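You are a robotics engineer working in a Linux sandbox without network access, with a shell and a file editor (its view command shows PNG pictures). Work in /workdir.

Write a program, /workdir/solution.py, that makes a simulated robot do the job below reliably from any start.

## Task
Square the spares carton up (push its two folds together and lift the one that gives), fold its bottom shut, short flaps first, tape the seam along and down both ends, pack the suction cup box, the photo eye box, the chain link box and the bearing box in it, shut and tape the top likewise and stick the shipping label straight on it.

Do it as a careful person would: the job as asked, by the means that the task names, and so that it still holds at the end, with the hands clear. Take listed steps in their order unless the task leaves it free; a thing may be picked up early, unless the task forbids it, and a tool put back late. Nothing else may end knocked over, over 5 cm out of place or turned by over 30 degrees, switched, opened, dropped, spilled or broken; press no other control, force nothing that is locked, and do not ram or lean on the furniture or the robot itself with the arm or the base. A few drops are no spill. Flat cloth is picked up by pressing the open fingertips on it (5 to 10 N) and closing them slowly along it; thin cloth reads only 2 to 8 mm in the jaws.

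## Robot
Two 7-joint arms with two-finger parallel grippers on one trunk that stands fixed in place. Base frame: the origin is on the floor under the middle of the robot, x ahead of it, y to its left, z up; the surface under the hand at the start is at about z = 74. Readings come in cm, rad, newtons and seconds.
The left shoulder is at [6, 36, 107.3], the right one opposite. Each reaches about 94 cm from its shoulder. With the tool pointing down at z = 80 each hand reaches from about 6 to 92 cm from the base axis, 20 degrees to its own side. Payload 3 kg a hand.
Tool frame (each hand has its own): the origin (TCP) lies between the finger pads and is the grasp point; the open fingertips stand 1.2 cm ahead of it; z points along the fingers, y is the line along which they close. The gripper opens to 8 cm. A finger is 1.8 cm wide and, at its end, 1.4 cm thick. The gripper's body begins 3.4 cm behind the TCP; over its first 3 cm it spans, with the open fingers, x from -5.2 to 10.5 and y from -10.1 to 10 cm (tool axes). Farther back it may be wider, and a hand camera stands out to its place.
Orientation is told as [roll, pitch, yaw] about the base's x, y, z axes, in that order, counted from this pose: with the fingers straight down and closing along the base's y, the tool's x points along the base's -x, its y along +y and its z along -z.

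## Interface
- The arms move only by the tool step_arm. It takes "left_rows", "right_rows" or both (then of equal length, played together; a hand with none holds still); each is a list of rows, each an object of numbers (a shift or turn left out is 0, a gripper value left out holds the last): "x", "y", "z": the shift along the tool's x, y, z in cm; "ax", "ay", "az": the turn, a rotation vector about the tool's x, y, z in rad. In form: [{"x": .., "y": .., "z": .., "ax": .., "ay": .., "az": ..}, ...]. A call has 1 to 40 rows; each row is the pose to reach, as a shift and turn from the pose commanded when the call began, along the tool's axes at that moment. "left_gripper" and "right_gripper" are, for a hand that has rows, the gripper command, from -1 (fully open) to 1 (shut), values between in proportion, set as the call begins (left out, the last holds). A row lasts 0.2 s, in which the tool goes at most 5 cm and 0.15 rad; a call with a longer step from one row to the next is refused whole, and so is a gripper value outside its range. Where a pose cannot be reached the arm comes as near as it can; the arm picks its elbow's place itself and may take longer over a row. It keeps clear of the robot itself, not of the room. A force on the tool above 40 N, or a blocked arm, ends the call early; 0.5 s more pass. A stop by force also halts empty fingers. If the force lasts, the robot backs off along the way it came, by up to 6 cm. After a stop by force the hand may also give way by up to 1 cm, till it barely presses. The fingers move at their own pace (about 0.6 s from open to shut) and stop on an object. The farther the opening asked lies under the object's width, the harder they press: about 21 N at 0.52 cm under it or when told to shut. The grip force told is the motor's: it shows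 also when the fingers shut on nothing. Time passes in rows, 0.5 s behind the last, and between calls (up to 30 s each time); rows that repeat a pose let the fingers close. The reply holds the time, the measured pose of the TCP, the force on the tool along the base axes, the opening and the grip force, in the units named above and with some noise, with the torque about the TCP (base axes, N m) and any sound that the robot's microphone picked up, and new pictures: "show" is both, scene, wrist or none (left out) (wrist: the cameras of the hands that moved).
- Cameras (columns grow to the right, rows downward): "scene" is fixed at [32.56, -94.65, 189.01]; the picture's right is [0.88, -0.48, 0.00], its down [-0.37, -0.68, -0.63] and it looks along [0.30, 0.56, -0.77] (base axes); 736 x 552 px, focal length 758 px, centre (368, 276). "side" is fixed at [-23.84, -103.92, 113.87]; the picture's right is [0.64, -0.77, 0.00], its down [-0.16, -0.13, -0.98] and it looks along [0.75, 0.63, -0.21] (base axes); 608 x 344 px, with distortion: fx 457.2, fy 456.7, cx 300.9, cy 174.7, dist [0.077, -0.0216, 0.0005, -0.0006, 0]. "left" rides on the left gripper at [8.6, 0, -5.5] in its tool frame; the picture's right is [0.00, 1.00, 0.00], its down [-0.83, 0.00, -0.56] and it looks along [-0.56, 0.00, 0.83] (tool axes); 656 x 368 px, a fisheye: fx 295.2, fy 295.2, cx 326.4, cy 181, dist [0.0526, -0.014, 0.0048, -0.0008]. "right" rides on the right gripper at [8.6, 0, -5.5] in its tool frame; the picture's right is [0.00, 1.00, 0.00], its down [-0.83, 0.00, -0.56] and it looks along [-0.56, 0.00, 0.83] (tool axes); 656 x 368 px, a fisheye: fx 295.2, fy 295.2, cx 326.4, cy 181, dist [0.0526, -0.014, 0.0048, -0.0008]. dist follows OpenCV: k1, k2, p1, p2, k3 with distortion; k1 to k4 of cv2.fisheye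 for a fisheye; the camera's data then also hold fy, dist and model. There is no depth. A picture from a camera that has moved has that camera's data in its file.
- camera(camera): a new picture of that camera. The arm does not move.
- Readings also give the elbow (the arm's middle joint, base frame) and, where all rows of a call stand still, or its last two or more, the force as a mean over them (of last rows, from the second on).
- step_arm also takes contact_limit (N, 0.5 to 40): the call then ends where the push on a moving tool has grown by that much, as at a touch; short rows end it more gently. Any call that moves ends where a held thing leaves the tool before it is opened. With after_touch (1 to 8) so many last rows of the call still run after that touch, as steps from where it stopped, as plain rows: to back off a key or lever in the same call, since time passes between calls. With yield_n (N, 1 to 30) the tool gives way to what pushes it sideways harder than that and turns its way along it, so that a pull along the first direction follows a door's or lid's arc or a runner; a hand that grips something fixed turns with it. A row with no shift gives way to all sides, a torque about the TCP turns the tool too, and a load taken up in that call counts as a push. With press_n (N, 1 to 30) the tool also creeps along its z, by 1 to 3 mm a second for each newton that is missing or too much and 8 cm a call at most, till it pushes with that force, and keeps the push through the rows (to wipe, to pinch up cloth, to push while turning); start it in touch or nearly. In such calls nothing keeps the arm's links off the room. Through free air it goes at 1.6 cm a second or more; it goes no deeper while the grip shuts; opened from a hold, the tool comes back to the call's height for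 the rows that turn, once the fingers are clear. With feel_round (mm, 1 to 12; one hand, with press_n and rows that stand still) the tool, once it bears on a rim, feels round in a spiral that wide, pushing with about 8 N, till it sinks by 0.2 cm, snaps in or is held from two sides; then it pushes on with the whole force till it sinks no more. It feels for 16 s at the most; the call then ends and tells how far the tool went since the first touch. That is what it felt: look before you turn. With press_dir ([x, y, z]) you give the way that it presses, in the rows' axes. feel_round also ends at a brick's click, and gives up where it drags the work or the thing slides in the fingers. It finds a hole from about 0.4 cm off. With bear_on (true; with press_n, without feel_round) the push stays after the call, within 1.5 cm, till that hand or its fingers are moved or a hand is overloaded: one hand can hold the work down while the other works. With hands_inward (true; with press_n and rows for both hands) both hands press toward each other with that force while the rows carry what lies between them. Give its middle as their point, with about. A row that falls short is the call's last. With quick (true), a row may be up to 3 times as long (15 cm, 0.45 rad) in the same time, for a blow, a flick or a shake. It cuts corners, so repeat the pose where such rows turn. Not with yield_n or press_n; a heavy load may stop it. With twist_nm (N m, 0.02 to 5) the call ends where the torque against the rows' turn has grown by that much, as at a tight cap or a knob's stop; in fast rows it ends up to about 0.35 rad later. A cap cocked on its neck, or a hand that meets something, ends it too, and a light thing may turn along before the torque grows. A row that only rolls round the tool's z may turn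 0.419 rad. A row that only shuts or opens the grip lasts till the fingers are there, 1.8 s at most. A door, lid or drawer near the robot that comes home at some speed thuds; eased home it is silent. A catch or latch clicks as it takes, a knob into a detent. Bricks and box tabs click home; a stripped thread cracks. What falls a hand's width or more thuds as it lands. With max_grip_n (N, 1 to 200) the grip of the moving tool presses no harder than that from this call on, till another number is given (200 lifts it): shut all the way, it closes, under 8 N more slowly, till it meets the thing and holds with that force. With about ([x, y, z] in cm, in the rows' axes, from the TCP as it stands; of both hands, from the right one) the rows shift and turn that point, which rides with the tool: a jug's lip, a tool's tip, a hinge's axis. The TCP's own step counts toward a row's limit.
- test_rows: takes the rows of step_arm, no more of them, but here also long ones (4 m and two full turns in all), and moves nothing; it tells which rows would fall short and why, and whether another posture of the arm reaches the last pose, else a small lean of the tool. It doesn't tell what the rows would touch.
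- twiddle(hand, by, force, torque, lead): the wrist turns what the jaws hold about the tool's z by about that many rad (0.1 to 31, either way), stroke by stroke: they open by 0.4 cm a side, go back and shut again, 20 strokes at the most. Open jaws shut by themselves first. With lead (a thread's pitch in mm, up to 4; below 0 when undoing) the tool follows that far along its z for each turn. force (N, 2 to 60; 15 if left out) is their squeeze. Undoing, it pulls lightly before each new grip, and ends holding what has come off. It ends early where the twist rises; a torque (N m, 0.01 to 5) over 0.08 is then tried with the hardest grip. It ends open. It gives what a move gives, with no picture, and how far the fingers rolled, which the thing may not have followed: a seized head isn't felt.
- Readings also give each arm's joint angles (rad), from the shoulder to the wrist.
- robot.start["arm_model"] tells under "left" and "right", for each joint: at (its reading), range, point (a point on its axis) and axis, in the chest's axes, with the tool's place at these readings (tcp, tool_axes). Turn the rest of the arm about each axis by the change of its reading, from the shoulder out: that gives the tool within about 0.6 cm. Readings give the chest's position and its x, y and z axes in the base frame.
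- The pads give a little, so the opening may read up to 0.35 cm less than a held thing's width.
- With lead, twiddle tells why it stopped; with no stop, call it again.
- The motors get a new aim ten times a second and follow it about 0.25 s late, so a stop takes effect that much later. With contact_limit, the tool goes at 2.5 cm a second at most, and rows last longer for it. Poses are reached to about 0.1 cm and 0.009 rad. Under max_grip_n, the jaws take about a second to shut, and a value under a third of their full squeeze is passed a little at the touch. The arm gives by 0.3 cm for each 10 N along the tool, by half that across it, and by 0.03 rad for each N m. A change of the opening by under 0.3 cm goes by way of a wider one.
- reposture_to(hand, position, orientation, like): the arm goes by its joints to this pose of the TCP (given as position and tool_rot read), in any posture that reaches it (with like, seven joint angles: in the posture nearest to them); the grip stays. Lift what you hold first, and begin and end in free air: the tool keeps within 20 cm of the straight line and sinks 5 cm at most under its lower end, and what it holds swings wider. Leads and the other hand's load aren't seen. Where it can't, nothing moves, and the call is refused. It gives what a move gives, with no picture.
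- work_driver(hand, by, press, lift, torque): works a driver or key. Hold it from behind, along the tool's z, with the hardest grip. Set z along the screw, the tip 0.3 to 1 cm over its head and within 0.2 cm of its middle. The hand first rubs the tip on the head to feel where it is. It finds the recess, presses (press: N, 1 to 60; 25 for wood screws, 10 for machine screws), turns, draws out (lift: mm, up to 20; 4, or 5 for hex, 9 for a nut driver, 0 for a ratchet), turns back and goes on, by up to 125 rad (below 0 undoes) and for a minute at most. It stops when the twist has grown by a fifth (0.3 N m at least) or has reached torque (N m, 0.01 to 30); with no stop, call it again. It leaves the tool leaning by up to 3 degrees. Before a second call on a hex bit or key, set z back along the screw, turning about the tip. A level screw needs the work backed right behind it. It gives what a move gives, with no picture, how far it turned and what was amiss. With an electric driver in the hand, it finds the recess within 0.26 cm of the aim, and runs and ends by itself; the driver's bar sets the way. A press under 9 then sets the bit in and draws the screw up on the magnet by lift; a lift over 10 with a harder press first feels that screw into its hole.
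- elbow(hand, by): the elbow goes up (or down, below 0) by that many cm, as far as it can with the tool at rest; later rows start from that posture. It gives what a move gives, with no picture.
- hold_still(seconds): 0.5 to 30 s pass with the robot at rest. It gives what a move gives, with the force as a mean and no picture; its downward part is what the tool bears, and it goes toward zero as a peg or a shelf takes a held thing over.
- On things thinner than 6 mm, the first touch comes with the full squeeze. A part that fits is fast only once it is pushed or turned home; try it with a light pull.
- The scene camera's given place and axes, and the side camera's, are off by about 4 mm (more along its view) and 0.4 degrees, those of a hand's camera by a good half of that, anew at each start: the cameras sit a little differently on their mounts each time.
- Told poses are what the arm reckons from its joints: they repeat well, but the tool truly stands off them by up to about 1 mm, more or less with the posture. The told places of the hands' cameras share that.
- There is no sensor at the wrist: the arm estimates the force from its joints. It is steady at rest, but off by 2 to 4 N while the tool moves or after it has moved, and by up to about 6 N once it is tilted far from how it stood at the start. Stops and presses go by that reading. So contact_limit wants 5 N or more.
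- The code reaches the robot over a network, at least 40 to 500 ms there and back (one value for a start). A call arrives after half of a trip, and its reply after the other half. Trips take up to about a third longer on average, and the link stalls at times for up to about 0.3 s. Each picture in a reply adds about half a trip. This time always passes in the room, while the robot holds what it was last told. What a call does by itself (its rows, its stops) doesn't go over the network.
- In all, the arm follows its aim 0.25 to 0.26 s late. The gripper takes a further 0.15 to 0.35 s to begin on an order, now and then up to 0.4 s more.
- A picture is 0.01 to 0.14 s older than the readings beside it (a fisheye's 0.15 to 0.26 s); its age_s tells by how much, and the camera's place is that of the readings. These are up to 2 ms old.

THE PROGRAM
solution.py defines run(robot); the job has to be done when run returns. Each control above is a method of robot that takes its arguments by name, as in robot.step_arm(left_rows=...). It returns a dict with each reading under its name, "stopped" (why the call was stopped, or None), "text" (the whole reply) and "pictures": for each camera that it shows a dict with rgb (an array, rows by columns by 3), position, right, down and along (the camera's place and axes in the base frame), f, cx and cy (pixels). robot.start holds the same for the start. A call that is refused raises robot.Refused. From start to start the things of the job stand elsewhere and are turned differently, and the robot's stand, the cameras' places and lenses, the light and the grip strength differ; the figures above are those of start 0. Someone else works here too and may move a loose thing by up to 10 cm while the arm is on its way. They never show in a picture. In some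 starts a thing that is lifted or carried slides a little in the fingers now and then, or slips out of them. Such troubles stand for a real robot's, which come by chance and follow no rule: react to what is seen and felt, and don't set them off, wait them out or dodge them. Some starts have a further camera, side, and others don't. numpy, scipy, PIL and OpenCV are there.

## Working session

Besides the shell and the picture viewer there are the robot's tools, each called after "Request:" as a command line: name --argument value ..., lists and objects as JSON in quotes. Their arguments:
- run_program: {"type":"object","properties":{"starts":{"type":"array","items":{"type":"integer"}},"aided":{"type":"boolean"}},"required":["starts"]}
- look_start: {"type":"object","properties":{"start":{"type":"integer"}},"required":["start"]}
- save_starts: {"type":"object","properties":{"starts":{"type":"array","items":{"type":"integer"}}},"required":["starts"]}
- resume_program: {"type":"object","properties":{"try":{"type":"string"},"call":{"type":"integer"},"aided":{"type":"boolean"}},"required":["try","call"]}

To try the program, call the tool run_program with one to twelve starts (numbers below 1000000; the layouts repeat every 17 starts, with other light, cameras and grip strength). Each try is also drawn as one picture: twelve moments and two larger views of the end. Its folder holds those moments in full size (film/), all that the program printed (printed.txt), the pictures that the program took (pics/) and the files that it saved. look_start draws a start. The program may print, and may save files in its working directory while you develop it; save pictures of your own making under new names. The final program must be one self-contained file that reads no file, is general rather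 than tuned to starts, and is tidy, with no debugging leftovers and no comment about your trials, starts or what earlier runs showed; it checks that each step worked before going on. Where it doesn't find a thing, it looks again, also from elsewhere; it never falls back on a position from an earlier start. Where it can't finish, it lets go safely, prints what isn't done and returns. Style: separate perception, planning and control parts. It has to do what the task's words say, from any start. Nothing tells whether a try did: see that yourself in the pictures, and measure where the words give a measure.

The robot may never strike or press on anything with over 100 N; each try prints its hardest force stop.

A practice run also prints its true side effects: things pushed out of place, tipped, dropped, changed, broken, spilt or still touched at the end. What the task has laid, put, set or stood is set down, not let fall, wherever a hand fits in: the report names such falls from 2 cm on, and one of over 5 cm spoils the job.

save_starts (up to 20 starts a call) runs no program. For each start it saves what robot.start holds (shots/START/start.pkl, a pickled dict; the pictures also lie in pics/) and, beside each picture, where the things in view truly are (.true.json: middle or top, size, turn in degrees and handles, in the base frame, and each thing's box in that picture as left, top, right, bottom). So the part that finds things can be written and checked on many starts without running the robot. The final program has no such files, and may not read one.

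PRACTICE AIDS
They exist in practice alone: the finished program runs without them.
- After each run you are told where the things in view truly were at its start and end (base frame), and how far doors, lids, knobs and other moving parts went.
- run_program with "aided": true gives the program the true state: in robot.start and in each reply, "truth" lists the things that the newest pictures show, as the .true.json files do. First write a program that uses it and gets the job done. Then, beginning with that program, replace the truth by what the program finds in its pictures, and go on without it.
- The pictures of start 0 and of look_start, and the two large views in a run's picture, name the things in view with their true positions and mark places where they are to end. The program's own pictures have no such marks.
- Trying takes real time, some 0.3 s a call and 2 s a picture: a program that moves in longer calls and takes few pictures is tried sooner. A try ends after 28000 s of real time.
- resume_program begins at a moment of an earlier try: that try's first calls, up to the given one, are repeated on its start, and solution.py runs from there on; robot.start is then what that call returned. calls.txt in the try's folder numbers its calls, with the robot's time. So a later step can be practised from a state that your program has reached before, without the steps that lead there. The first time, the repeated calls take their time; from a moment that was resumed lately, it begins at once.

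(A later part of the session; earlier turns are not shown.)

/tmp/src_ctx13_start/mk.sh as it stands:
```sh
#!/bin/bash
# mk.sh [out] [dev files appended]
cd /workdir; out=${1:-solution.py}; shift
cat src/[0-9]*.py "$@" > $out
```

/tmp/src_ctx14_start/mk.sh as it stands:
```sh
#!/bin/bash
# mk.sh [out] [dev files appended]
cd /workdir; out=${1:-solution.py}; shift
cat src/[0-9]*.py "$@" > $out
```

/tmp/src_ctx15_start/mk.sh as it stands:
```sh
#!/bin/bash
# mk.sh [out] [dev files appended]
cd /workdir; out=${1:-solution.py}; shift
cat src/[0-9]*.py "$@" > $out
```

Request:
run_program --starts '[114,115,116,117,118,120,121,123]'

```text
start 114: the program ran to its end; ended at 1898 s after 927 calls; force stops 0; side effects: none; picture: runs/063_start114/film.png
truly, at the start (base frame, cm): spares carton middle [69.3, -21.0, 74.2], turned -80.0 degrees; suction cup box middle [65.7, -3.1, 75.8], turned -90.0 degrees; spares carton inside top [64.9, -21.7, 81.8], turned -80.0 degrees; photo eye box middle [78.6, 3.0, 75.5], turned -105.0 degrees; chain link box middle [69.3, 21.4, 75.3], turned 32.0 degrees; bearing box middle [69.9, 12.5, 75.7], turned -33.0 degrees; shipping label middle [88.7, 11.7, 81.5], turned -107.0 degrees; spares carton back bottom flap middle [63.1, -37.2, 75.1], turned to 0.0 degrees (shut 90.0, open 0.0); spares carton right bottom flap middle [64.0, -40.6, 74.4], turned to -0.0 degrees (shut 90.0, open 0.0); spares carton front bottom flap middle [60.6, -22.5, 74.2], turned to 0.0 degrees (shut 90.0, open 0.0); spares carton back wall middle [71.8, -35.8, 75.1], turned to 178.0 degrees (shut 90.0, open 0.0); spares carton left bottom flap middle [60.4, -18.9, 74.8], turned to 0.0 degrees (shut 90.0, open 0.0); spares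 carton right wall middle [72.4, -39.3, 74.4], turned to 2.0 degrees (shut 90.0, open 0.0); spares carton left wall middle [68.8, -17.5, 74.8], turned to 2.0 degrees (shut 90.0, open 0.0); spares carton back top flap middle [80.6, -34.3, 75.1], turned to 0.0 degrees (shut 90.0, open 0.0); spares carton right top flap middle [80.8, -37.8, 74.4], turned to -0.0 degrees (shut 90.0, open 0.0)
truly, at the end (base frame, cm): spares carton middle [73.8, -29.8, 79.2], turned -80.0 degrees; suction cup box middle [69.5, -30.4, 76.1], turned 10.0 degrees; spares carton inside top [66.3, -31.1, 74.8], turned -80.0 degrees; photo eye box middle [69.2, -30.4, 79.4], turned -170.0 degrees; chain link box middle [61.2, -32.0, 75.6], turned 99.0 degrees; bearing box middle [61.4, -31.9, 78.6], turned -80.0 degrees; shipping label middle [69.5, -29.9, 84.5], turned -170.0 degrees; spares carton right top flap middle [67.5, -38.4, 83.9], turned to 89.9 degrees (shut 90.0, open 0.0); spares carton back top flap middle [62.5, -31.8, 84.3], turned to 90.1 degrees (shut 90.0, open 0.0); spares carton right wall middle [68.2, -42.1, 79.2], turned to 89.9 degrees (shut 90.0, open 0.0); spares carton back wall middle [58.7, -32.4, 79.2], turned to 90.1 degrees (shut 90.0, open 0.0); spares carton front top flap middle [70.1, -30.4, 84.3], turned to 90.2 degrees (shut 90.0, open 0.0); spares carton right bottom flap middle [67.5, -38.4, 74.5], turned to 89.7 degrees (shut 90.0, open 0.0); spares carton left top flap middle [65.0, -23.8, 83.9], turned to 89.9 degrees (shut 90.0, open 0.0); spares carton back bottom flap middle [62.5, -31.8, 74.2], turned to 90.0 degrees (shut 90.0, open 0.0)
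truly, parts that move: spares carton back bottom flap turns from 90 (shut) to 0 (open) degrees: 0 at the start, -9.9 to 90.5 on the way, 90 at the end; spares carton right bottom flap turns from 90 (shut) to 0 (open) degrees: -0 at the start, -4.4 to 120.4 on the way, 89.7 at the end; spares carton front bottom flap turns from 90 (shut) to 0 (open) degrees: 0 at the start, -1.2 to 90.3 on the way, 90 at the end; spares carton back wall turns from 90 (shut) to 0 (open) degrees: 178 at the start, 45 to 178 on the way, 90.1 at the end; spares carton left bottom flap turns from 90 (shut) to 0 (open) degrees: 0 at the start, -5.8 to 118.1 on the way, 89.7 at the end; spares carton right wall turns from 90 (shut) to 0 (open) degrees: 2 at the start, 2 to 135 on the way, 89.9 at the end; spares carton left wall turns from 90 (shut) to 0 (open) degrees: 2 at the start, 2 to 135 on the way, 89.9 at the end; spares carton back top flap turns from 90 (shut) to 0 (open) degrees: 0 at the start, -137.3 to 90.3 on the way, 90.1 at the end
Trying again: stopped in row 2 (right hand): the force on the tool changed by as much as was asked; the commanded pose now lies on the row's line, as far along as the tool got
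Trying again: the photo eye box has been moved

start 115: the program ran to its end; ended at 2261 s after 1114 calls; force stops 0; side effects: none; picture: runs/063_start115/film.png
truly, at the start (base frame, cm): spares carton middle [75.5, -31.9, 74.2], turned -86.0 degrees; suction cup box middle [75.0, -8.4, 75.8], turned 171.0 degrees; spares carton inside top [71.0, -32.2, 81.8], turned -86.0 degrees; photo eye box middle [72.3, 12.6, 75.5], turned -175.0 degrees; chain link box middle [65.0, 3.4, 75.3], turned 175.0 degrees; bearing box middle [65.3, -7.4, 75.7], turned 134.0 degrees; shipping label middle [87.2, 1.8, 81.5], turned -77.0 degrees; spares carton front bottom flap middle [66.6, -32.5, 74.2], turned to 0.0 degrees (shut 90.0, open 0.0); spares carton left bottom flap middle [66.8, -29.0, 74.8], turned to 0.0 degrees (shut 90.0, open 0.0); spares carton back bottom flap middle [67.6, -47.5, 75.1], turned to 0.0 degrees (shut 90.0, open 0.0); spares carton right bottom flap middle [68.2, -50.9, 74.4], turned to -0.0 degrees (shut 90.0, open 0.0); spares carton left wall middle [75.2, -28.4, 74.8], turned to 2.0 degrees (shut 90.0, open 0.0); spares carton back wall middle [76.4, -46.9, 75.1], turned to 178.0 degrees (shut 90.0, open 0.0); spares carton right wall middle [76.7, -50.4, 74.4], turned to 2.0 degrees (shut 90.0, open 0.0)
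truly, at the end (base frame, cm): spares carton middle [70.7, -33.7, 79.2], turned -80.0 degrees; suction cup box middle [66.2, -34.5, 76.1], turned -171.0 degrees; spares carton inside top [63.1, -35.0, 74.8], turned -80.0 degrees; photo eye box middle [65.9, -34.5, 79.4], turned -170.0 degrees; chain link box middle [58.0, -35.9, 75.6], turned -80.0 degrees; bearing box middle [58.3, -35.8, 78.6], turned -170.0 degrees; shipping label middle [66.5, -33.9, 84.5], turned -170.0 degrees; spares carton right top flap middle [64.4, -42.2, 83.9], turned to 89.9 degrees (shut 90.0, open 0.0); spares carton back top flap middle [59.3, -35.7, 84.3], turned to 90.1 degrees (shut 90.0, open 0.0); spares carton right wall middle [65.0, -46.0, 79.2], turned to 89.9 degrees (shut 90.0, open 0.0); spares carton front top flap middle [66.9, -34.3, 84.3], turned to 90.2 degrees (shut 90.0, open 0.0); spares carton back wall middle [55.5, -36.3, 79.2], turned to 90.1 degrees (shut 90.0, open 0.0); spares carton left top flap middle [61.8, -27.7, 83.9], turned to 89.9 degrees (shut 90.0, open 0.0); spares carton back bottom flap middle [59.3, -35.7, 74.2], turned to 90.0 degrees (shut 90.0, open 0.0); spares carton front bottom flap middle [66.9, -34.3, 74.2], turned to 90.0 degrees (shut 90.0, open 0.0); red tape gun middle [80.1, -64.7, 76.9], turned 12.0 degrees
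truly, parts that move: spares carton front bottom flap turns from 90 (shut) to 0 (open) degrees: 0 at the start, -1.4 to 90.3 on the way, 90 at the end; spares carton left bottom flap turns from 90 (shut) to 0 (open) degrees: 0 at the start, -4.4 to 118.1 on the way, 89.7 at the end; spares carton back bottom flap turns from 90 (shut) to 0 (open) degrees: 0 at the start, -9.7 to 90.4 on the way, 90 at the end; spares carton right bottom flap turns from 90 (shut) to 0 (open) degrees: -0 at the start, -5.9 to 123.1 on the way, 89.7 at the end; spares carton left wall turns from 90 (shut) to 0 (open) degrees: 2 at the start, 2 to 135 on the way, 89.9 at the end; spares carton back wall turns from 90 (shut) to 0 (open) degrees: 178 at the start, 45 to 178 on the way, 90.1 at the end; spares carton right wall turns from 90 (shut) to 0 (open) degrees: 2 at the start, 2 to 135 on the way, 89.9 at the end; spares carton back top flap turns from 90 (shut) to 0 (open) degrees: 0 at the start, -138.9 to 90.3 on the way, 90.1 at the end
Trying again: the left hand does not hold what it should
Trying again: the right hand has lost what it held
Trying again: the right hand does not hold what it should
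Trying again: the right hand has lost what it held
Trying again: the left hand has lost what it held

start 116: the program ran to its end; ended at 2224 s after 947 calls; force stops 1, the hardest at 40 N; side effects: none; picture: runs/063_start116/film.png
truly, at the start (base frame, cm): spares carton middle [69.1, -33.9, 74.2], turned -76.0 degrees; suction cup box middle [72.3, 6.8, 75.8], turned 14.0 degrees; spares carton inside top [64.8, -35.0, 81.8], turned -76.0 degrees; photo eye box middle [66.6, -3.7, 75.5], turned -66.0 degrees; chain link box middle [65.8, 14.9, 75.3], turned 3.0 degrees; bearing box middle [68.0, -14.0, 75.7], turned -126.0 degrees; shipping label middle [77.9, -5.8, 81.5], turned -94.0 degrees; label feeder middle [80.5, -6.0, 77.7], turned -94.0 degrees; spares carton front bottom flap middle [60.5, -36.1, 74.2], turned to 0.0 degrees (shut 90.0, open 0.0); spares carton back bottom flap middle [64.2, -50.6, 75.1], turned to 0.0 degrees (shut 90.0, open 0.0); spares carton left bottom flap middle [60.0, -32.6, 74.8], turned to 0.0 degrees (shut 90.0, open 0.0); spares carton right bottom flap middle [65.5, -53.9, 74.4], turned to -0.0 degrees (shut 90.0, open 0.0); spares carton back wall middle [72.8, -48.4, 75.1], turned to 178.0 degrees (shut 90.0, open 0.0); spares carton left wall middle [68.2, -30.5, 74.8], turned to 2.0 degrees (shut 90.0, open 0.0); spares carton right wall middle [73.7, -51.8, 74.4], turned to 2.0 degrees (shut 90.0, open 0.0); spares carton left top flap middle [76.4, -28.4, 74.8], turned to 0.0 degrees (shut 90.0, open 0.0)
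truly, at the end (base frame, cm): spares carton middle [70.9, -33.5, 79.2], turned -80.0 degrees; suction cup box middle [66.4, -34.2, 76.1], turned 10.0 degrees; spares carton inside top [63.3, -34.9, 74.8], turned -80.0 degrees; photo eye box middle [66.0, -34.3, 79.4], turned 10.0 degrees; chain link box middle [58.2, -35.7, 75.6], turned 100.0 degrees; bearing box middle [58.3, -35.5, 78.6], turned -80.0 degrees; shipping label middle [66.7, -33.8, 84.5], turned -170.0 degrees; spares carton right top flap middle [64.6, -42.1, 83.9], turned to 89.9 degrees (shut 90.0, open 0.0); spares carton back top flap middle [59.5, -35.6, 84.3], turned to 90.1 degrees (shut 90.0, open 0.0); spares carton right wall middle [65.2, -45.9, 79.2], turned to 89.8 degrees (shut 90.0, open 0.0); spares carton front top flap middle [67.1, -34.2, 84.3], turned to 90.2 degrees (shut 90.0, open 0.0); spares carton back wall middle [55.7, -36.3, 79.2], turned to 90.2 degrees (shut 90.0, open 0.0); spares carton left top flap middle [62.0, -27.6, 83.9], turned to 89.9 degrees (shut 90.0, open 0.0); spares carton back bottom flap middle [59.5, -35.6, 74.2], turned to 90.0 degrees (shut 90.0, open 0.0); spares carton front bottom flap middle [67.1, -34.2, 74.2], turned to 90.0 degrees (shut 90.0, open 0.0)
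truly, parts that move: spares carton front bottom flap turns from 90 (shut) to 0 (open) degrees: 0 at the start, -1.4 to 90.3 on the way, 90 at the end; spares carton back bottom flap turns from 90 (shut) to 0 (open) degrees: 0 at the start, -10.1 to 90.5 on the way, 90 at the end; spares carton left bottom flap turns from 90 (shut) to 0 (open) degrees: 0 at the start, -4.6 to 119.3 on the way, 89.7 at the end; spares carton right bottom flap turns from 90 (shut) to 0 (open) degrees: -0 at the start, -4.8 to 119.8 on the way, 89.7 at the end; spares carton back wall turns from 90 (shut) to 0 (open) degrees: 178 at the start, 45 to 178 on the way, 90.2 at the end; spares carton left wall turns from 90 (shut) to 0 (open) degrees: 2 at the start, 2 to 135 on the way, 89.8 at the end; spares carton right wall turns from 90 (shut) to 0 (open) degrees: 2 at the start, 2 to 135 on the way, 89.8 at the end; spares carton left top flap turns from 90 (shut) to 0 (open) degrees: 0 at the start, -4.9 to 117.4 on the way, 89.9 at the end
Trying again: stopped in row 2 (left hand): the force on the tool changed by as much as was asked; the commanded pose now lies on the row's line, as far along as the tool got
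Trying again: stopped in row 2 (left hand): the force on the tool passed its limit at 40 N (the readings are from after the stop); the commanded pose is now the measured one

start 117: the program ran to its end; ended at 2583 s after 1270 calls; force stops 0; side effects: none; picture: runs/063_start117/film.png
truly, at the start (base frame, cm): spares carton middle [72.5, -34.5, 74.2], turned -90.0 degrees; suction cup box middle [61.5, -14.0, 75.8], turned -87.0 degrees; spares carton inside top [68.0, -34.5, 81.8], turned -90.0 degrees; photo eye box middle [77.0, -3.1, 75.5], turned 131.0 degrees; chain link box middle [90.2, -25.6, 75.3], turned -20.0 degrees; bearing box middle [76.6, -16.6, 75.7], turned 97.0 degrees; shipping label middle [86.5, -9.0, 81.5], turned -90.0 degrees; spares carton back bottom flap middle [63.6, -49.5, 75.1], turned to 0.0 degrees (shut 90.0, open 0.0); spares carton front bottom flap middle [63.6, -34.5, 74.2], turned to 0.0 degrees (shut 90.0, open 0.0); spares carton left bottom flap middle [64.0, -31.0, 74.8], turned to 0.0 degrees (shut 90.0, open 0.0); spares carton right bottom flap middle [64.0, -53.0, 74.4], turned to -0.0 degrees (shut 90.0, open 0.0); spares carton back wall middle [72.5, -49.5, 75.1], turned to 178.0 degrees (shut 90.0, open 0.0); spares carton left wall middle [72.5, -31.0, 74.8], turned to 2.0 degrees (shut 90.0, open 0.0); spares carton right wall middle [72.5, -53.0, 74.4], turned to 2.0 degrees (shut 90.0, open 0.0); spares carton left top flap middle [81.0, -31.0, 74.8], turned to 0.0 degrees (shut 90.0, open 0.0); spares carton back top flap middle [81.4, -49.5, 75.1], turned to 0.0 degrees (shut 90.0, open 0.0)
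truly, at the end (base frame, cm): spares carton middle [70.9, -33.7, 79.2], turned -80.0 degrees; suction cup box middle [66.5, -34.6, 76.1], turned 9.0 degrees; spares carton inside top [63.4, -35.0, 74.8], turned -80.0 degrees; photo eye box middle [66.0, -34.7, 79.4], turned -171.0 degrees; chain link box middle [58.3, -35.9, 75.6], turned 100.0 degrees; bearing box middle [58.6, -35.8, 78.6], turned -170.0 degrees; shipping label middle [66.8, -33.9, 84.5], turned -170.0 degrees; spares carton right top flap middle [64.6, -42.3, 83.9], turned to 89.9 degrees (shut 90.0, open 0.0); spares carton back top flap middle [59.5, -35.7, 84.3], turned to 90.1 degrees (shut 90.0, open 0.0); spares carton right wall middle [65.3, -46.1, 79.2], turned to 89.9 degrees (shut 90.0, open 0.0); spares carton front top flap middle [67.2, -34.4, 84.3], turned to 90.2 degrees (shut 90.0, open 0.0); spares carton back wall middle [55.8, -36.4, 79.2], turned to 90.1 degrees (shut 90.0, open 0.0); spares carton left top flap middle [62.1, -27.8, 83.9], turned to 89.9 degrees (shut 90.0, open 0.0); spares carton right bottom flap middle [64.6, -42.3, 74.5], turned to 89.7 degrees (shut 90.0, open 0.0); spares carton back bottom flap middle [59.5, -35.7, 74.2], turned to 90.0 degrees (shut 90.0, open 0.0); spares carton front bottom flap middle [67.2, -34.4, 74.2], turned to 90.0 degrees (shut 90.0, open 0.0)
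truly, parts that move: spares carton back bottom flap turns from 90 (shut) to 0 (open) degrees: 0 at the start, -9.6 to 90.3 on the way, 90 at the end; spares carton front bottom flap turns from 90 (shut) to 0 (open) degrees: 0 at the start, -1 to 90.3 on the way, 90 at the end; spares carton left bottom flap turns from 90 (shut) to 0 (open) degrees: 0 at the start, -4.7 to 120.6 on the way, 89.7 at the end; spares carton right bottom flap turns from 90 (shut) to 0 (open) degrees: -0 at the start, -4.8 to 122.3 on the way, 89.7 at the end; spares carton back wall turns from 90 (shut) to 0 (open) degrees: 178 at the start, 45 to 178 on the way, 90.1 at the end; spares carton left wall turns from 90 (shut) to 0 (open) degrees: 2 at the start, 2 to 135 on the way, 89.9 at the end; spares carton right wall turns from 90 (shut) to 0 (open) degrees: 2 at the start, 2 to 135 on the way, 89.9 at the end; spares carton left top flap turns from 90 (shut) to 0 (open) degrees: 0 at the start, -4.6 to 115.5 on the way, 89.9 at the end
Trying again: stopped in row 2 (left hand): the arm was blocked (forearm on something outside); the commanded pose is now the measured one
Trying again: stopped in row 2 (left hand): the arm was blocked (forearm on something outside); the commanded pose is now the measured one
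Trying again: stopped in row 2 (left hand): the arm was blocked (forearm on something outside); the commanded pose is now the measured one
Trying again: stopped in row 2 (left hand): the arm was blocked (forearm on something outside); the commanded pose is now the measured one
Trying again: stopped in row 2 (left hand): the arm was blocked (forearm on something outside); the commanded pose is now the measured one
Trying again: stopped in row 2 (left hand): the arm was blocked (forearm on something outside); the commanded pose is now the measured one
Trying again: stopped in row 2 (left hand): the arm was blocked (forearm on something outside); the commanded pose is now the measured one

start 118: the program ran to its end; ended at 1706 s after 815 calls; force stops 0; side effects: none; picture: runs/063_start118/film.png
truly, at the start (base frame, cm): spares carton middle [70.6, -14.9, 74.2], turned -71.0 degrees; suction cup box middle [63.6, 6.4, 75.8], turned 101.0 degrees; spares carton inside top [66.4, -16.3, 81.8], turned -71.0 degrees; photo eye box middle [74.2, 13.7, 75.5], turned -53.0 degrees; chain link box middle [85.7, 22.3, 75.3], turned 9.0 degrees; bearing box middle [76.6, 32.5, 75.7], turned -7.0 degrees; shipping label middle [89.5, 8.7, 81.5], turned -121.0 degrees; spares carton back bottom flap middle [67.0, -31.9, 75.1], turned to 0.0 degrees (shut 90.0, open 0.0); spares carton right bottom flap middle [68.5, -35.1, 74.4], turned to -0.0 degrees (shut 90.0, open 0.0); spares carton front bottom flap middle [62.2, -17.7, 74.2], turned to 0.0 degrees (shut 90.0, open 0.0); spares carton back wall middle [75.4, -29.1, 75.1], turned to 178.0 degrees (shut 90.0, open 0.0); spares carton left bottom flap middle [61.5, -14.3, 74.8], turned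 to 0.0 degrees (shut 90.0, open 0.0); spares carton right wall middle [76.6, -32.4, 74.4], turned to 2.0 degrees (shut 90.0, open 0.0); spares carton left wall middle [69.5, -11.6, 74.8], turned to 2.0 degrees (shut 90.0, open 0.0); spares carton back top flap middle [83.8, -26.2, 75.1], turned to 0.0 degrees (shut 90.0, open 0.0); spares carton right top flap middle [84.6, -29.7, 74.4], turned to -0.0 degrees (shut 90.0, open 0.0)
truly, at the end (base frame, cm): spares carton middle [73.5, -29.7, 79.2], turned -80.0 degrees; suction cup box middle [69.1, -30.4, 76.1], turned -171.0 degrees; spares carton inside top [66.0, -31.0, 74.8], turned -80.0 degrees; photo eye box middle [68.9, -30.4, 79.4], turned 10.0 degrees; chain link box middle [61.0, -31.9, 75.6], turned 101.0 degrees; bearing box middle [61.2, -31.9, 78.6], turned 100.0 degrees; shipping label middle [69.3, -30.0, 84.5], turned -170.0 degrees; spares carton right top flap middle [67.3, -38.3, 83.9], turned to 89.9 degrees (shut 90.0, open 0.0); spares carton back top flap middle [62.2, -31.7, 84.3], turned to 90.1 degrees (shut 90.0, open 0.0); spares carton right wall middle [67.9, -42.1, 79.2], turned to 89.9 degrees (shut 90.0, open 0.0); spares carton back wall middle [58.4, -32.4, 79.2], turned to 90.1 degrees (shut 90.0, open 0.0); spares carton front top flap middle [69.8, -30.4, 84.3], turned to 90.2 degrees (shut 90.0, open 0.0); spares carton right bottom flap middle [67.3, -38.3, 74.5], turned to 89.7 degrees (shut 90.0, open 0.0); spares carton left top flap middle [64.7, -23.8, 83.9], turned to 89.9 degrees (shut 90.0, open 0.0); spares carton back bottom flap middle [62.2, -31.7, 74.2], turned to 90.0 degrees (shut 90.0, open 0.0)
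truly, parts that move: spares carton back bottom flap turns from 90 (shut) to 0 (open) degrees: 0 at the start, -9.7 to 90.3 on the way, 90 at the end; spares carton right bottom flap turns from 90 (shut) to 0 (open) degrees: -0 at the start, -4.7 to 119.4 on the way, 89.7 at the end; spares carton front bottom flap turns from 90 (shut) to 0 (open) degrees: 0 at the start, -1.3 to 90.3 on the way, 90 at the end; spares carton back wall turns from 90 (shut) to 0 (open) degrees: 178 at the start, 45 to 178 on the way, 90.1 at the end; spares carton left bottom flap turns from 90 (shut) to 0 (open) degrees: 0 at the start, -4.6 to 118.4 on the way, 89.7 at the end; spares carton right wall turns from 90 (shut) to 0 (open) degrees: 2 at the start, 2 to 135 on the way, 89.9 at the end; spares carton left wall turns from 90 (shut) to 0 (open) degrees: 2 at the start, 2 to 135 on the way, 89.9 at the end; spares carton back top flap turns from 90 (shut) to 0 (open) degrees: 0 at the start, -137.4 to 90.3 on the way, 90.1 at the end

start 120: the program ran to its end; ended at 2162 s after 964 calls; force stops 2, the hardest at 40 N; side effects: none; picture: runs/063_start120/film.png
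truly, at the start (base frame, cm): spares carton middle [67.5, -17.2, 74.2], turned -92.0 degrees; suction cup box middle [62.2, 8.7, 75.8], turned 61.0 degrees; spares carton inside top [63.1, -17.1, 81.8], turned -92.0 degrees; photo eye box middle [61.5, 30.3, 75.5], turned 2.0 degrees; chain link box middle [71.8, 13.5, 75.3], turned -84.0 degrees; bearing box middle [72.2, 24.8, 75.7], turned -92.0 degrees; shipping label middle [85.3, 0.4, 81.5], turned -98.0 degrees; spares carton back bottom flap middle [58.1, -31.9, 75.1], turned to 0.0 degrees (shut 90.0, open 0.0); spares carton back wall middle [67.0, -32.2, 75.1], turned to 178.0 degrees (shut 90.0, open 0.0); spares carton right bottom flap middle [58.4, -35.4, 74.4], turned to -0.0 degrees (shut 90.0, open 0.0); spares carton right wall middle [66.8, -35.7, 74.4], turned to 2.0 degrees (shut 90.0, open 0.0); spares carton back top flap middle [75.8, -32.5, 75.1], turned to 0.0 degrees (shut 90.0, open 0.0); spares carton front bottom flap middle [58.6, -16.9, 74.2], turned to 0.0 degrees (shut 90.0, open 0.0); spares carton right top flap middle [75.3, -36.0, 74.4], turned to -0.0 degrees (shut 90.0, open 0.0); spares carton left bottom flap middle [59.1, -13.4, 74.8], turned to 0.0 degrees (shut 90.0, open 0.0); spares carton left wall middle [67.6, -13.7, 74.8], turned to 2.0 degrees (shut 90.0, open 0.0)
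truly, at the end (base frame, cm): spares carton middle [70.7, -33.5, 79.2], turned -80.0 degrees; suction cup box middle [66.3, -34.2, 76.1], turned 11.0 degrees; spares carton inside top [63.2, -34.9, 74.8], turned -80.0 degrees; photo eye box middle [66.0, -34.3, 79.4], turned 11.0 degrees; chain link box middle [58.5, -35.7, 75.6], turned -79.0 degrees; bearing box middle [58.6, -35.7, 78.6], turned 11.0 degrees; shipping label middle [66.6, -33.8, 84.5], turned -169.0 degrees; spares carton right top flap middle [64.5, -42.1, 83.9], turned to 89.9 degrees (shut 90.0, open 0.0); spares carton back top flap middle [59.4, -35.6, 84.3], turned to 90.1 degrees (shut 90.0, open 0.0); spares carton right wall middle [65.2, -45.9, 79.2], turned to 89.8 degrees (shut 90.0, open 0.0); spares carton front top flap middle [67.0, -34.2, 84.3], turned to 90.2 degrees (shut 90.0, open 0.0); spares carton back wall middle [55.6, -36.3, 79.2], turned to 90.1 degrees (shut 90.0, open 0.0); spares carton left top flap middle [61.9, -27.6, 83.9], turned to 89.9 degrees (shut 90.0, open 0.0); spares carton back bottom flap middle [59.4, -35.6, 74.2], turned to 90.0 degrees (shut 90.0, open 0.0); red tape gun middle [77.2, -52.3, 76.9], turned 21.0 degrees; spares carton front bottom flap middle [67.0, -34.2, 74.2], turned to 90.0 degrees (shut 90.0, open 0.0)
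truly, parts that move: spares carton back bottom flap turns from 90 (shut) to 0 (open) degrees: 0 at the start, -9.8 to 90.5 on the way, 90 at the end; spares carton back wall turns from 90 (shut) to 0 (open) degrees: 178 at the start, 45 to 178 on the way, 90.1 at the end; spares carton right bottom flap turns from 90 (shut) to 0 (open) degrees: -0 at the start, -5.8 to 119.7 on the way, 89.7 at the end; spares carton right wall turns from 90 (shut) to 0 (open) degrees: 2 at the start, 2 to 135 on the way, 89.8 at the end; spares carton back top flap turns from 90 (shut) to 0 (open) degrees: 0 at the start, -137.3 to 90.3 on the way, 90.1 at the end; spares carton front bottom flap turns from 90 (shut) to 0 (open) degrees: 0 at the start, -1.5 to 90.3 on the way, 90 at the end; spares carton right top flap turns from 90 (shut) to 0 (open) degrees: -0 at the start, -4.9 to 120.6 on the way, 89.9 at the end; spares carton left bottom flap turns from 90 (shut) to 0 (open) degrees: 0 at the start, -4.2 to 118.9 on the way, 89.7 at the end
Trying again: the left hand has lost what it held
Trying again: the right hand has lost what it held
Trying again: the right hand has lost what it held
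Trying again: stopped in row 1 (left hand): the force on the tool passed its limit at 40 N (the readings are from after the stop); the commanded pose is now the measured one
Trying again: stopped in row 2 (left hand): the force on the tool passed its limit at 40 N (the readings are from after the stop); the commanded pose is now the measured one

start 121: the program ran to its end; ended at 632 s after 336 calls; force stops 7, the hardest at 47 N; side effects: none; picture: runs/063_start121/film.png
truly, at the start (base frame, cm): spares carton middle [73.5, -22.5, 74.2], turned -78.0 degrees; suction cup box middle [62.0, -3.5, 75.8], turned -5.0 degrees; spares carton inside top [69.1, -23.4, 81.8], turned -78.0 degrees; photo eye box middle [69.1, 6.0, 75.5], turned -162.0 degrees; chain link box middle [78.8, -4.2, 75.3], turned -15.0 degrees; bearing box middle [83.1, 5.0, 75.7], turned -12.0 degrees; shipping label middle [90.8, -9.4, 81.5], turned -88.0 degrees; spares carton back bottom flap middle [67.9, -39.0, 75.1], turned to 0.0 degrees (shut 90.0, open 0.0); spares carton front bottom flap middle [64.8, -24.4, 74.2], turned to 0.0 degrees (shut 90.0, open 0.0); spares carton right bottom flap middle [69.0, -42.4, 74.4], turned to -0.0 degrees (shut 90.0, open 0.0); spares carton left bottom flap middle [64.5, -20.8, 74.8], turned to 0.0 degrees (shut 90.0, open 0.0); spares carton back wall middle [76.6, -37.2, 75.1], turned to 178.0 degrees (shut 90.0, open 0.0); spares carton right wall middle [77.3, -40.6, 74.4], turned to 2.0 degrees (shut 90.0, open 0.0); spares carton left wall middle [72.8, -19.1, 74.8], turned to 2.0 degrees (shut 90.0, open 0.0); spares carton back top flap middle [85.3, -35.3, 75.1], turned to 0.0 degrees (shut 90.0, open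 0.0); spares carton right top flap middle [85.6, -38.9, 74.4], turned to -0.0 degrees (shut 90.0, open 0.0)
truly, at the end (base frame, cm): spares carton middle [64.4, -19.2, 74.2], turned -91.0 degrees; suction cup box middle [64.2, 31.0, 75.8], turned 0.0 degrees; spares carton inside top [59.9, -19.1, 81.9], turned -91.0 degrees; photo eye box middle [83.8, 31.1, 75.5], turned -180.0 degrees; chain link box middle [79.2, 23.5, 75.3], turned 1.0 degrees; bearing box middle [73.1, 31.0, 75.7], turned 0.0 degrees; shipping label middle [90.8, -9.4, 81.5], turned -88.0 degrees; spares carton right bottom flap middle [55.7, -37.6, 74.4], turned to -0.1 degrees (shut 90.0, open 0.0); spares carton right wall middle [64.2, -37.7, 74.4], turned to 2.0 degrees (shut 90.0, open 0.0); spares carton back bottom flap middle [55.3, -34.1, 75.1], turned to 0.5 degrees (shut 90.0, open 0.0); spares carton back wall middle [64.2, -34.2, 75.1], turned to 178.0 degrees (shut 90.0, open 0.0); red tape gun middle [77.3, -66.0, 76.9], turned 15.0 degrees; spares carton right top flap middle [72.7, -37.8, 74.4], turned to -0.1 degrees (shut 90.0, open 0.0)
truly, parts that move: spares carton back bottom flap turns from 90 (shut) to 0 (open) degrees: 0 at the start, 0 to 0.5 on the way, 0.5 at the end; spares carton front bottom flap turns from 90 (shut) to 0 (open) degrees: 0 at the start, -0.1 to 0.2 on the way, 0 at the end; spares carton right bottom flap turns from 90 (shut) to 0 (open) degrees: -0 at the start, -0.2 to 0.2 on the way, -0.1 at the end; spares carton left bottom flap turns from 90 (shut) to 0 (open) degrees: 0 at the start, 0 to 0.4 on the way, 0.3 at the end; spares carton back wall turns from 90 (shut) to 0 (open) degrees: 178 at the start, 177.9 to 178 on the way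, 178 at the end; spares carton right wall turns from 90 (shut) to 0 (open) degrees: 2 at the start, 2 to 2.1 on the way, 2 at the end; spares carton left wall turns from 90 (shut) to 0 (open) degrees: 2 at the start, 2 to 2.1 on the way, 2 at the end; spares carton back top flap turns from 90 (shut) to 0 (open) degrees: 0 at the start, 0 to 0.4 on the way, 0.4 at the end
Trying again: stopped in row 13 (right hand): the force on the tool passed its limit at 41 N (the readings are from after the stop); the commanded pose is now the measured one
Trying again: stopped in row 14 (right hand): the force on the tool passed its limit at 47 N (the readings are from after the stop); the commanded pose is now the measured one
Trying again: stopped in row 14 (right hand): the force on the tool passed its limit at 45 N (the readings are from after the stop); the commanded pose is now the measured one
Trying again: stopped in row 14 (right hand): the force on the tool passed its limit at 44 N (the readings are from after the stop); the commanded pose is now the measured one
Trying again: stopped in row 14 (right hand): the force on the tool passed its limit at 44 N (the readings are from after the stop); the commanded pose is now the measured one
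Trying again: stopped in row 14 (right hand): the force on the tool passed its limit at 45 N (the readings are from after the stop); the commanded pose is now the measured one
Trying again: stopped in row 13 (right hand): the force on the tool passed its limit at 43 N (the readings are from after the stop); the commanded pose is now the measured one
Stopped: the carton does not come out as it should. Not done: squaring the carton up, folding the bottom, taping the bottom, turning the carton over, packing the suction cup box, packing the photo eye box, packing the chain link box, packing the bearing box, folding the top, taping the top, sticking the label on.

start 123: the program ran to its end; ended at 1843 s after 872 calls; force stops 0; side effects: none; picture: runs/063_start123/film.png
truly, at the start (base frame, cm): spares carton middle [65.0, -32.3, 74.2], turned -77.0 degrees; suction cup box middle [61.8, -3.1, 75.8], turned 52.0 degrees; spares carton inside top [60.7, -33.3, 81.8], turned -77.0 degrees; photo eye box middle [77.1, -10.5, 75.5], turned -20.0 degrees; chain link box middle [67.0, 15.4, 75.3], turned 35.0 degrees; bearing box middle [77.6, 1.2, 75.7], turned 12.0 degrees; shipping label middle [87.0, 3.6, 81.5], turned -92.0 degrees; spares carton left bottom flap middle [55.9, -30.8, 74.8], turned to 0.0 degrees (shut 90.0, open 0.0); spares carton front bottom flap middle [56.4, -34.3, 74.2], turned to 0.0 degrees (shut 90.0, open 0.0); spares carton back bottom flap middle [59.8, -48.9, 75.1], turned to 0.0 degrees (shut 90.0, open 0.0); spares carton left wall middle [64.2, -28.9, 74.8], turned to 2.0 degrees (shut 90.0, open 0.0); spares carton right bottom flap middle [61.0, -52.2, 74.4], turned to -0.0 degrees (shut 90.0, open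 0.0); spares carton back wall middle [68.5, -46.9, 75.1], turned to 178.0 degrees (shut 90.0, open 0.0); spares carton right wall middle [69.3, -50.3, 74.4], turned to 2.0 degrees (shut 90.0, open 0.0); spares carton left top flap middle [72.5, -26.9, 74.8], turned to 0.0 degrees (shut 90.0, open 0.0); spares carton front top flap middle [73.7, -30.2, 74.2], turned to 0.0 degrees (shut 90.0, open 0.0)
truly, at the end (base frame, cm): spares carton middle [70.6, -33.6, 79.2], turned -80.0 degrees; suction cup box middle [66.0, -34.4, 76.1], turned -170.0 degrees; spares carton inside top [63.1, -35.0, 74.8], turned -80.0 degrees; photo eye box middle [65.9, -34.4, 79.4], turned 10.0 degrees; chain link box middle [58.2, -35.9, 75.6], turned 100.0 degrees; bearing box middle [58.3, -35.8, 78.6], turned 11.0 degrees; shipping label middle [66.5, -34.0, 84.5], turned -170.0 degrees; spares carton right top flap middle [64.4, -42.2, 83.9], turned to 89.9 degrees (shut 90.0, open 0.0); spares carton back top flap middle [59.3, -35.7, 84.3], turned to 90.1 degrees (shut 90.0, open 0.0); spares carton right wall middle [65.1, -46.0, 79.2], turned to 89.9 degrees (shut 90.0, open 0.0); spares carton front top flap middle [66.9, -34.3, 84.3], turned to 90.2 degrees (shut 90.0, open 0.0); spares carton back wall middle [55.5, -36.4, 79.2], turned to 90.1 degrees (shut 90.0, open 0.0); spares carton left top flap middle [61.7, -27.7, 83.9], turned to 89.9 degrees (shut 90.0, open 0.0); spares carton right bottom flap middle [64.4, -42.2, 74.5], turned to 89.7 degrees (shut 90.0, open 0.0); spares carton back bottom flap middle [59.3, -35.7, 74.2], turned to 90.0 degrees (shut 90.0, open 0.0); spares carton front bottom flap middle [66.9, -34.3, 74.2], turned to 90.0 degrees (shut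 90.0, open 0.0)
truly, parts that move: spares carton left bottom flap turns from 90 (shut) to 0 (open) degrees: 0 at the start, -4.3 to 118.5 on the way, 89.7 at the end; spares carton front bottom flap turns from 90 (shut) to 0 (open) degrees: 0 at the start, -1.2 to 90.3 on the way, 90 at the end; spares carton back bottom flap turns from 90 (shut) to 0 (open) degrees: 0 at the start, -10.1 to 90.3 on the way, 90 at the end; spares carton left wall turns from 90 (shut) to 0 (open) degrees: 2 at the start, 2 to 135 on the way, 89.9 at the end; spares carton right bottom flap turns from 90 (shut) to 0 (open) degrees: -0 at the start, -5.4 to 122.8 on the way, 89.7 at the end; spares carton back wall turns from 90 (shut) to 0 (open) degrees: 178 at the start, 45 to 178 on the way, 90.1 at the end; spares carton right wall turns from 90 (shut) to 0 (open) degrees: 2 at the start, 2 to 135 on the way, 89.9 at the end; spares carton left top flap turns from 90 (shut) to 0 (open) degrees: 0 at the start, -4.9 to 115.8 on the way, 89.9 at the end
Trying again: the left hand does not hold what it should
```

View /workdir/runs/063_start121/film.png

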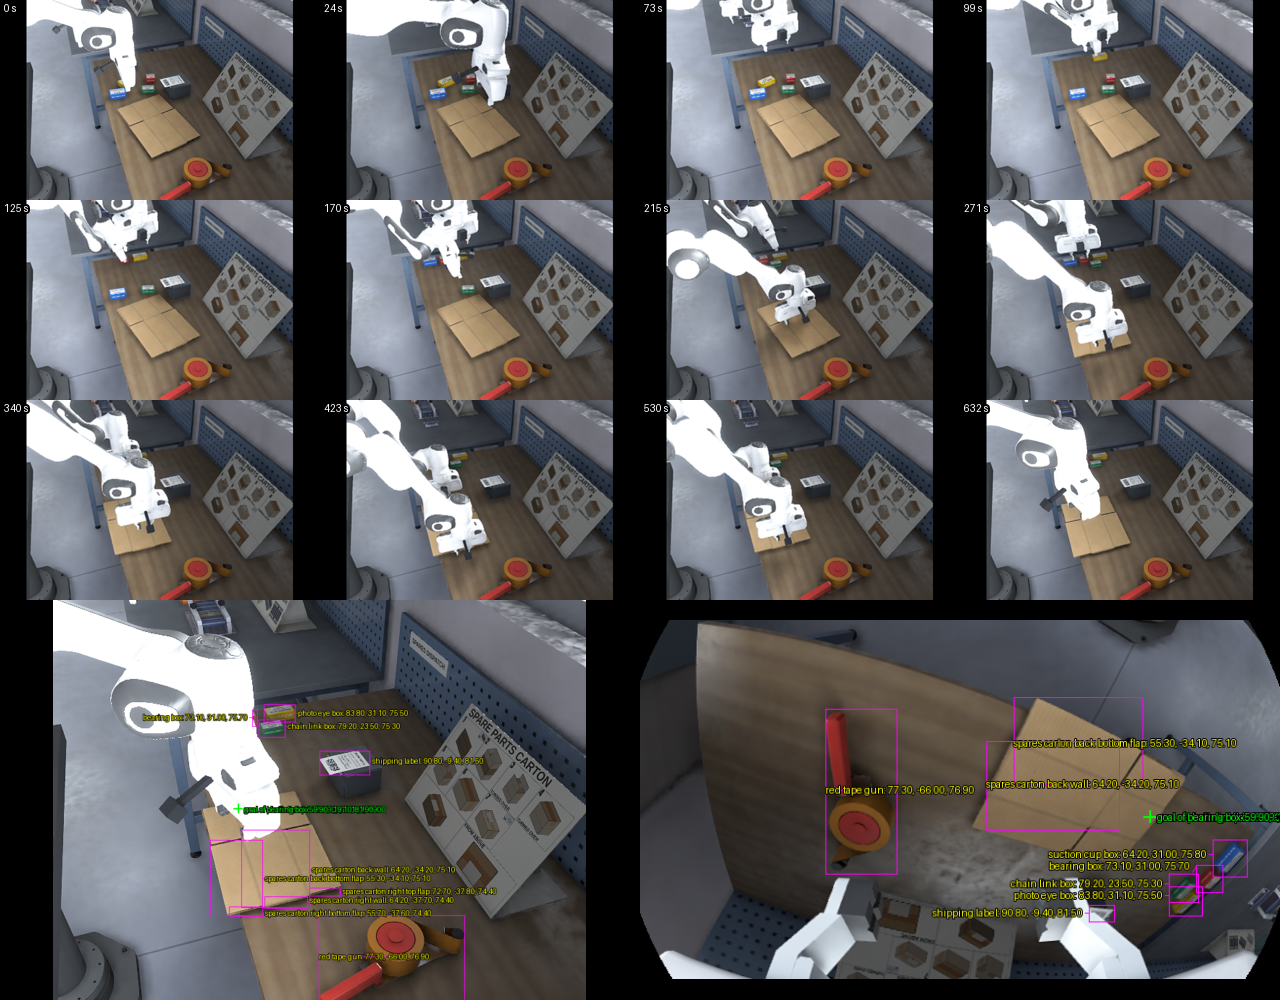

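```bash
cd /workdir && cp solution.py /tmp/solution_063.py; ls runs/063_start121; ls runs/063_start121/pics | wc -l; head -c 600 runs/063_start121/lines.txt; echo; grep -n "passed its limit" runs/063_start121/calls.txt | cut -c1-200 | head; sed -n 150,153p runs/063_start121/calls.txt | cut -c1-300; cat dev/logs.py | head -40
```

```text
calls.txt
film
film.png
pics
printed.txt
solution.py
112

150 279.0 s hold_still
151 279.1 s camera
152 279.2 s camera
153 283.7 s reposture_to
"""loads the current sources and log.pkl files"""
import sys, subprocess, glob, os; sys.path.insert(0,'/workdir/dev')
_f=f'/tmp/m{os.getpid()}.py'; subprocess.run(['/workdir/src/mk.sh',_f,'dev/truth.py','dev/log.py']); exec(compile(open(_f).read(),_f,'exec')); _register()
np.set_printoptions(precision=2,suppress=True,linewidth=170)
def load_log(run): return pickle.load(open(glob.glob(f'/workdir/runs/{run}*')[0]+'/log.pkl','rb'))
def sheet(images,cols,scale=1.0,out='/workdir/pics/m.png',names=None):
    ims=[cv2.resize(i,None,fx=scale,fy=scale,interpolation=cv2.INTER_AREA if scale<1 else cv2.INTER_CUBIC) for i in images]
    for k,i in enumerate(ims): cv2.putText(i,str(names[k] if names else k),(3,14),0,.5,(255,255,0),1)
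    ims+= [ims[0]*0]*(-len(ims)%cols)
    cv2.imwrite(out,np.vstack([np.hstack(ims[i:i+cols]) for i in range(0,len(ims),cols)])[...,::-1])
print=_print
def drawn(p,things,scale=2,around=(),half=None):
    im=cv2.resize(p.rgb,None,fx=scale,fy=scale,interpolation=cv2.INTER_CUBIC)
    for t,c in zip(things,[(0,255,0),(255,0,255),(0,255,255),(255,255,0)]*3):
        if t is None: continue
        for s in outline_in([p],t,around):
            for q in (s.pixels+.5)*scale-.5: cv2.circle(im,tuple((q*16).round().astype(int)),14,c,-1,cv2.LINE_AA,4)
    if half:
        u,v=(p.pixels(next(t for t in things if t).pose.p).clip(0,(655,367))*scale).astype(int); im=np.pad(im,((half,half),(half,half),(0,0)))[v:v+2*half,u:u+2*half]
    return im[::-1,::-1].copy()
SURVEYS=['048_start11','049_start7','049_start14','049_start2','049_start9']+[f'051_start{i}' for i in range(17,29)]
def survey(run):
    f=f'/workdir/runs/{run}/survey7.pkl'
    if not os.path.exists(f): pickle.dump([a[0] for s,n,a,k,o in load_log(run) if n.startswith('calibrate')][0],open(f,'wb'))
    return pickle.load(open(f,'rb'))
def cal(run): return pickle.load(open(f'/workdir/runs/{run}/cal.pkl','rb'))
def recal(P,m):
    for p in P: p.pose=p.told@m[p.hand]
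    return P
FULL=SURVEYS[:5]
def calls(run,*names):
    m=cal(run)[0]
    return [(s,n,(recal(a[0],m),*a[1:]),k,o) for s,n,a,k,o in load_log(run) if n in names]head: cannot open 'runs/063_start121/lines.txt' for reading: No such file or directory
```

```bash
cd /workdir && sed -n 140,200p runs/063_start121/calls.txt | tr '\n' ';' | sed 's/ s / /g'; echo; ls runs/063_start121/pics | grep png | tr '\n' ' '; ls runs/063_start121/film; cat dev/mkx.py; cat dev/log.py | head -70
```

```text
140 255.1 step_arm;141 258.5 step_arm;142 261.6 step_arm;143 264.4 step_arm;144 266.6 step_arm;145 268.4 step_arm;146 271.1 step_arm;147 273.9 step_arm;148 275.7 reposture_to;149 277.9 reposture_to;150 279.0 hold_still;151 279.1 camera;152 279.2 camera;153 283.7 reposture_to;154 286.2 reposture_to;155 287.4 step_arm;156 288.4 hold_still;157 288.5 camera;158 288.6 camera;159 292.1 step_arm;160 294.0 step_arm;161 295.3 step_arm;162 296.3 step_arm;163 298.7 step_arm;164 300.2 step_arm;165 303.6 step_arm;166 307.2 step_arm;167 310.5 step_arm;168 313.6 step_arm;169 315.9 step_arm;170 317.6 step_arm;171 320.4 step_arm;172 323.2 step_arm;173 325.0 reposture_to;174 326.4 reposture_to;175 327.5 hold_still;176 327.6 camera;177 327.7 camera;178 332.2 reposture_to;179 334.0 reposture_to;180 335.1 step_arm;181 336.2 hold_still;182 336.3 camera;183 336.4 camera;184 339.9 step_arm;185 341.9 step_arm;186 343.1 step_arm;187 344.1 step_arm;188 346.5 step_arm;189 348.1 step_arm;190 351.3 step_arm;191 354.8 step_arm;192 358.1 step_arm;193 361.3 step_arm;194 363.5 step_arm;195 365.3 step_arm;196 368.1 step_arm;197 370.9 step_arm;198 372.7 reposture_to;199 374.2 reposture_to;200 375.2 hold_still;
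000_left.png 000_right.png 000_scene.png 000_side.png 006_left.png 011_left.png 017_left.png 022_right.png 025_right.png 030_right.png 038_right.png 044_left.png 063_left.png 068_left.png 086_left.png 091_left.png 108_left.png 113_left.png 130_left.png 138_right.png 151_left.png 152_right.png 158_left.png 159_right.png 179_left.png 180_right.png 186_left.png 187_right.png 207_left.png 208_right.png 213_left.png 214_right.png 234_left.png 235_right.png 241_right.png 251_left.png 252_right.png 257_left.png 258_right.png 278_left.png 279_right.png 284_left.png 285_right.png 304_left.png 305_right.png 311_left.png 312_right.png 331_left.png 332_right.png 337_right.png 347_left.png 348_right.png 353_left.png 354_right.png 374_left.png 375_right.png 00_0s.png
01_24s.png
02_73s.png
03_99s.png
04_125s.png
05_170s.png
06_215s.png
07_271s.png
08_340s.png
09_423s.png
10_530s.png
11_632s.png
"""mkx.py [--aid] [--run R --step N] [--stop M] [files]: builds a dev solution.py; prints the call to resume from"""
import sys, argparse, pickle, glob, subprocess
p=argparse.ArgumentParser(); p.add_argument('--aid',action='store_true'); p.add_argument('--run'); p.add_argument('--step',type=int); p.add_argument('--stop',type=int,default=99); p.add_argument('files',nargs='*'); a=p.parse_args()
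tail=f'\nSTOP = {a.stop}\n'
if a.run:
    d=glob.glob(f'/workdir/runs/{a.run}*')[0]; clock,state=pickle.load(open(d+'/marks.pkl','rb'))[a.step]; tail+=f'RESUME = "{state}"\n'
    print(d.split('/')[-1],[l.strip() for l in open(d+'/calls.txt') if l[0].isdigit() and abs(float(l.split()[1])-clock)<.8])
open('/tmp/tail.py','w').write(tail)
subprocess.run(['/workdir/src/mk.sh','solution.py','dev/truth.py']+['dev/aid.py']*a.aid+['dev/log.py','/tmp/tail.py']+a.files)


# ---------------------------------------------------------------- dev: logging, checkpoints
import resource, pickle, time, os, sys, types, base64, zlib, traceback
def _register():
    m = types.ModuleType('sol'); m.__dict__.update(globals()); sys.modules['sol'] = m
    for c in (Pose, Block, Carton, Box, Spare, Gun, Label, Feeder, Paint, Bench, World, Layout, Picture, Grasp, Waypoint, Stroke): c.__module__ = 'sol'
_init = Picture.__init__
def _pinit(self, data, *a):
    _init(self, data, *a); self.truth = data.get('truth'); self.clock = data.get('clock')
Picture.__init__ = _pinit
def _get(self): return {**{k: v for k, v in self.__dict__.items() if k in ('hand', 'told', 'pose', 'focal', 'centre', 'bend', 'gap', 'other_arm', 'truth', 'clock')}, 'rgb': self.rgb if isinstance(self.rgb, bytes) else cv2.imencode('.png', self.rgb)[1].tobytes()}
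def _set(self, d):
    self.__dict__.update(d); self.rgb = cv2.imdecode(np.frombuffer(d['rgb'], np.uint8), 1)
    if 'occluders' in d: o = d['occluders']; self.gap = norm(o[-1, :3] - o[-5, :3]) - FINGER; o = o[:-len(hand_balls(0))]; self.other_arm = o[o[:, 3] > 0]
Picture.__getstate__, Picture.__setstate__ = _get, _set
def _copy(self): o = object.__new__(Picture); o.__dict__.update(self.__dict__); return o
Picture.__copy__ = _copy
def brief(x):
    if isinstance(x, Carton): return f"C({x.pose.p[0]:.1f},{x.pose.p[1]:.1f},{x.pose.yaw:.0f}){'L' if x.lies else ''} k{x.skew:.0f} f" + ','.join(f'{a:.0f}' for a in x.flaps)
    if isinstance(x, Pose): return f"({x.p[0]:.1f},{x.p[1]:.1f},{x.p[2]:.1f},{x.yaw:.0f})"
    if hasattr(x, 'pose'): return type(x).__name__[0] + brief(x.pose)
    if isinstance(x, World): return f"W {x.bench}"
    if isinstance(x, (dict, tuple)): return ''
    return str(x)[:60]
def refusal(kw):
    h, A = kw['hand'], JOB.arms; a, b = A.joints(h), np.array(kw['like']); o = arm_balls(OTHER[h], A.joints(OTHER[h]), hand_balls(4)); Q = [mix(a, b, t) for t in np.linspace(0, 1, 11)]
    apart = [distance_between(arm_balls(h, q, hand_balls(4)), o) for q in Q]; z = [forward(h, q)[0].p[2] for q in Q]
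    return f"{a.round(2).tolist()}>{b.round(2).tolist()} {A.pose(h).p.round()}>{np.round(kw['position'])} apart {apart[0]:.0f}/{min(apart):.0f}/{apart[-1]:.0f} sink {min(z[0], z[-1]) - min(z):.0f}".replace(', ', ',')
class Proxy:
    def __init__(s, r): s.r, s.start, s.Refused, s.clock, s.n, s.pics = r, r.start, r.Refused, 0, 0, 0
    def __getattr__(s, name):
        def call(**kw):
            s.n += 1
            try: r = getattr(s.r, name)(**kw)
            except s.Refused as e: print(f'  [{s.clock:.0f}] REFUSED', kw.get('hand'), refusal(kw) if 'no way there' in str(e) else name + str(e)[:150]); raise
            s.clock = r.get('clock', s.clock)
            if name == 'camera':
                s.pics += 1
                for p in r['pictures'].values(): p['truth'] = r.get('truth'); p['clock'] = s.clock
            h = str(r.get('heard') or '').replace('rip', '').strip(', ')
            if h: print(f'  [{s.clock:.0f}] heard', h)
            return r
        return call
LOG = []; RESUME = None; STOP = 99; QUIET = ('track_carton',); _print = print; LINES = []
def print(*a, end='\n'):
    s = ' '.join(map(str, a)); LINES.append(s + end)
    if os.environ.get('DRY') or 'VERBOSE' in globals() or any(k in s for k in ('TROUBLE', 'GUN', 'REFUSED', 'DONE', 'FAILED', 'clock', 'Error', 'None', 'False', 'thud', 'OFF', 'SLID', 'ON LID')): _print(s, end=end)
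def light(x):
    if isinstance(x, Picture):
        if '_light' not in x.__dict__: o = copy(x); o.__dict__.pop('edges', 0); o.rgb = cv2.imencode('.png', x.rgb)[1].tobytes(); x._light = o
        return x._light
    if isinstance(x, World): return replace(x, boxes=dict(x.boxes), packed=dict(x.packed))
    return type(x)(map(light, x)) if type(x) in (list, tuple) else x
def against_truth(name, a, out):
    """error of a finding; '' where no truth is given"""
    P = a[0]
    if not hasattr(out, 'pose') or not truth_of(P): return ''
    if name == 'find_packed': out = replace(out, pose=a[1].pose @ out.pose)
    if isinstance(out, Carton):
        t = true_carton(P, out)
        if t is None: return ''
        f = 0 if name == 'track_carton' or out.flaps == SHUT else np.abs(np.subtract(t.flaps, out.flaps))[::1 + (min(out.flaps[::2]) > 25)].max()
        d, g = t.pose.distance(out.pose), t.pose.angle(out.pose); return f'e{d:.1f}/{g:.0f}/{f:.0f}' + (' OFF ' + brief(t)) * bool(d > .6 or g > 3 or f > 8 or abs(t.skew - out.skew) > 4)
    if isinstance(out, Gun):
        t = next((t for n, t in truth_of(P).items() if 'gun' in n and 'handles' in t), None)
        if t is None: return ''
        c, h = out.pose.to_local(t['centre']), out.pose.to_local(t['handles'][0]) - (-9.35, -1.75, 0); r = c + (c - h) * 1.5
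        return f'e{norm(c):.1f} roller{r.round(1)}' + ' OFF' * bool(norm(r) > .8)
    if isinstance(out, Box): t = true_box(P, next(s for s in SPARES if s.paint == out.paint)); t = t and t.turned_like(out)
```

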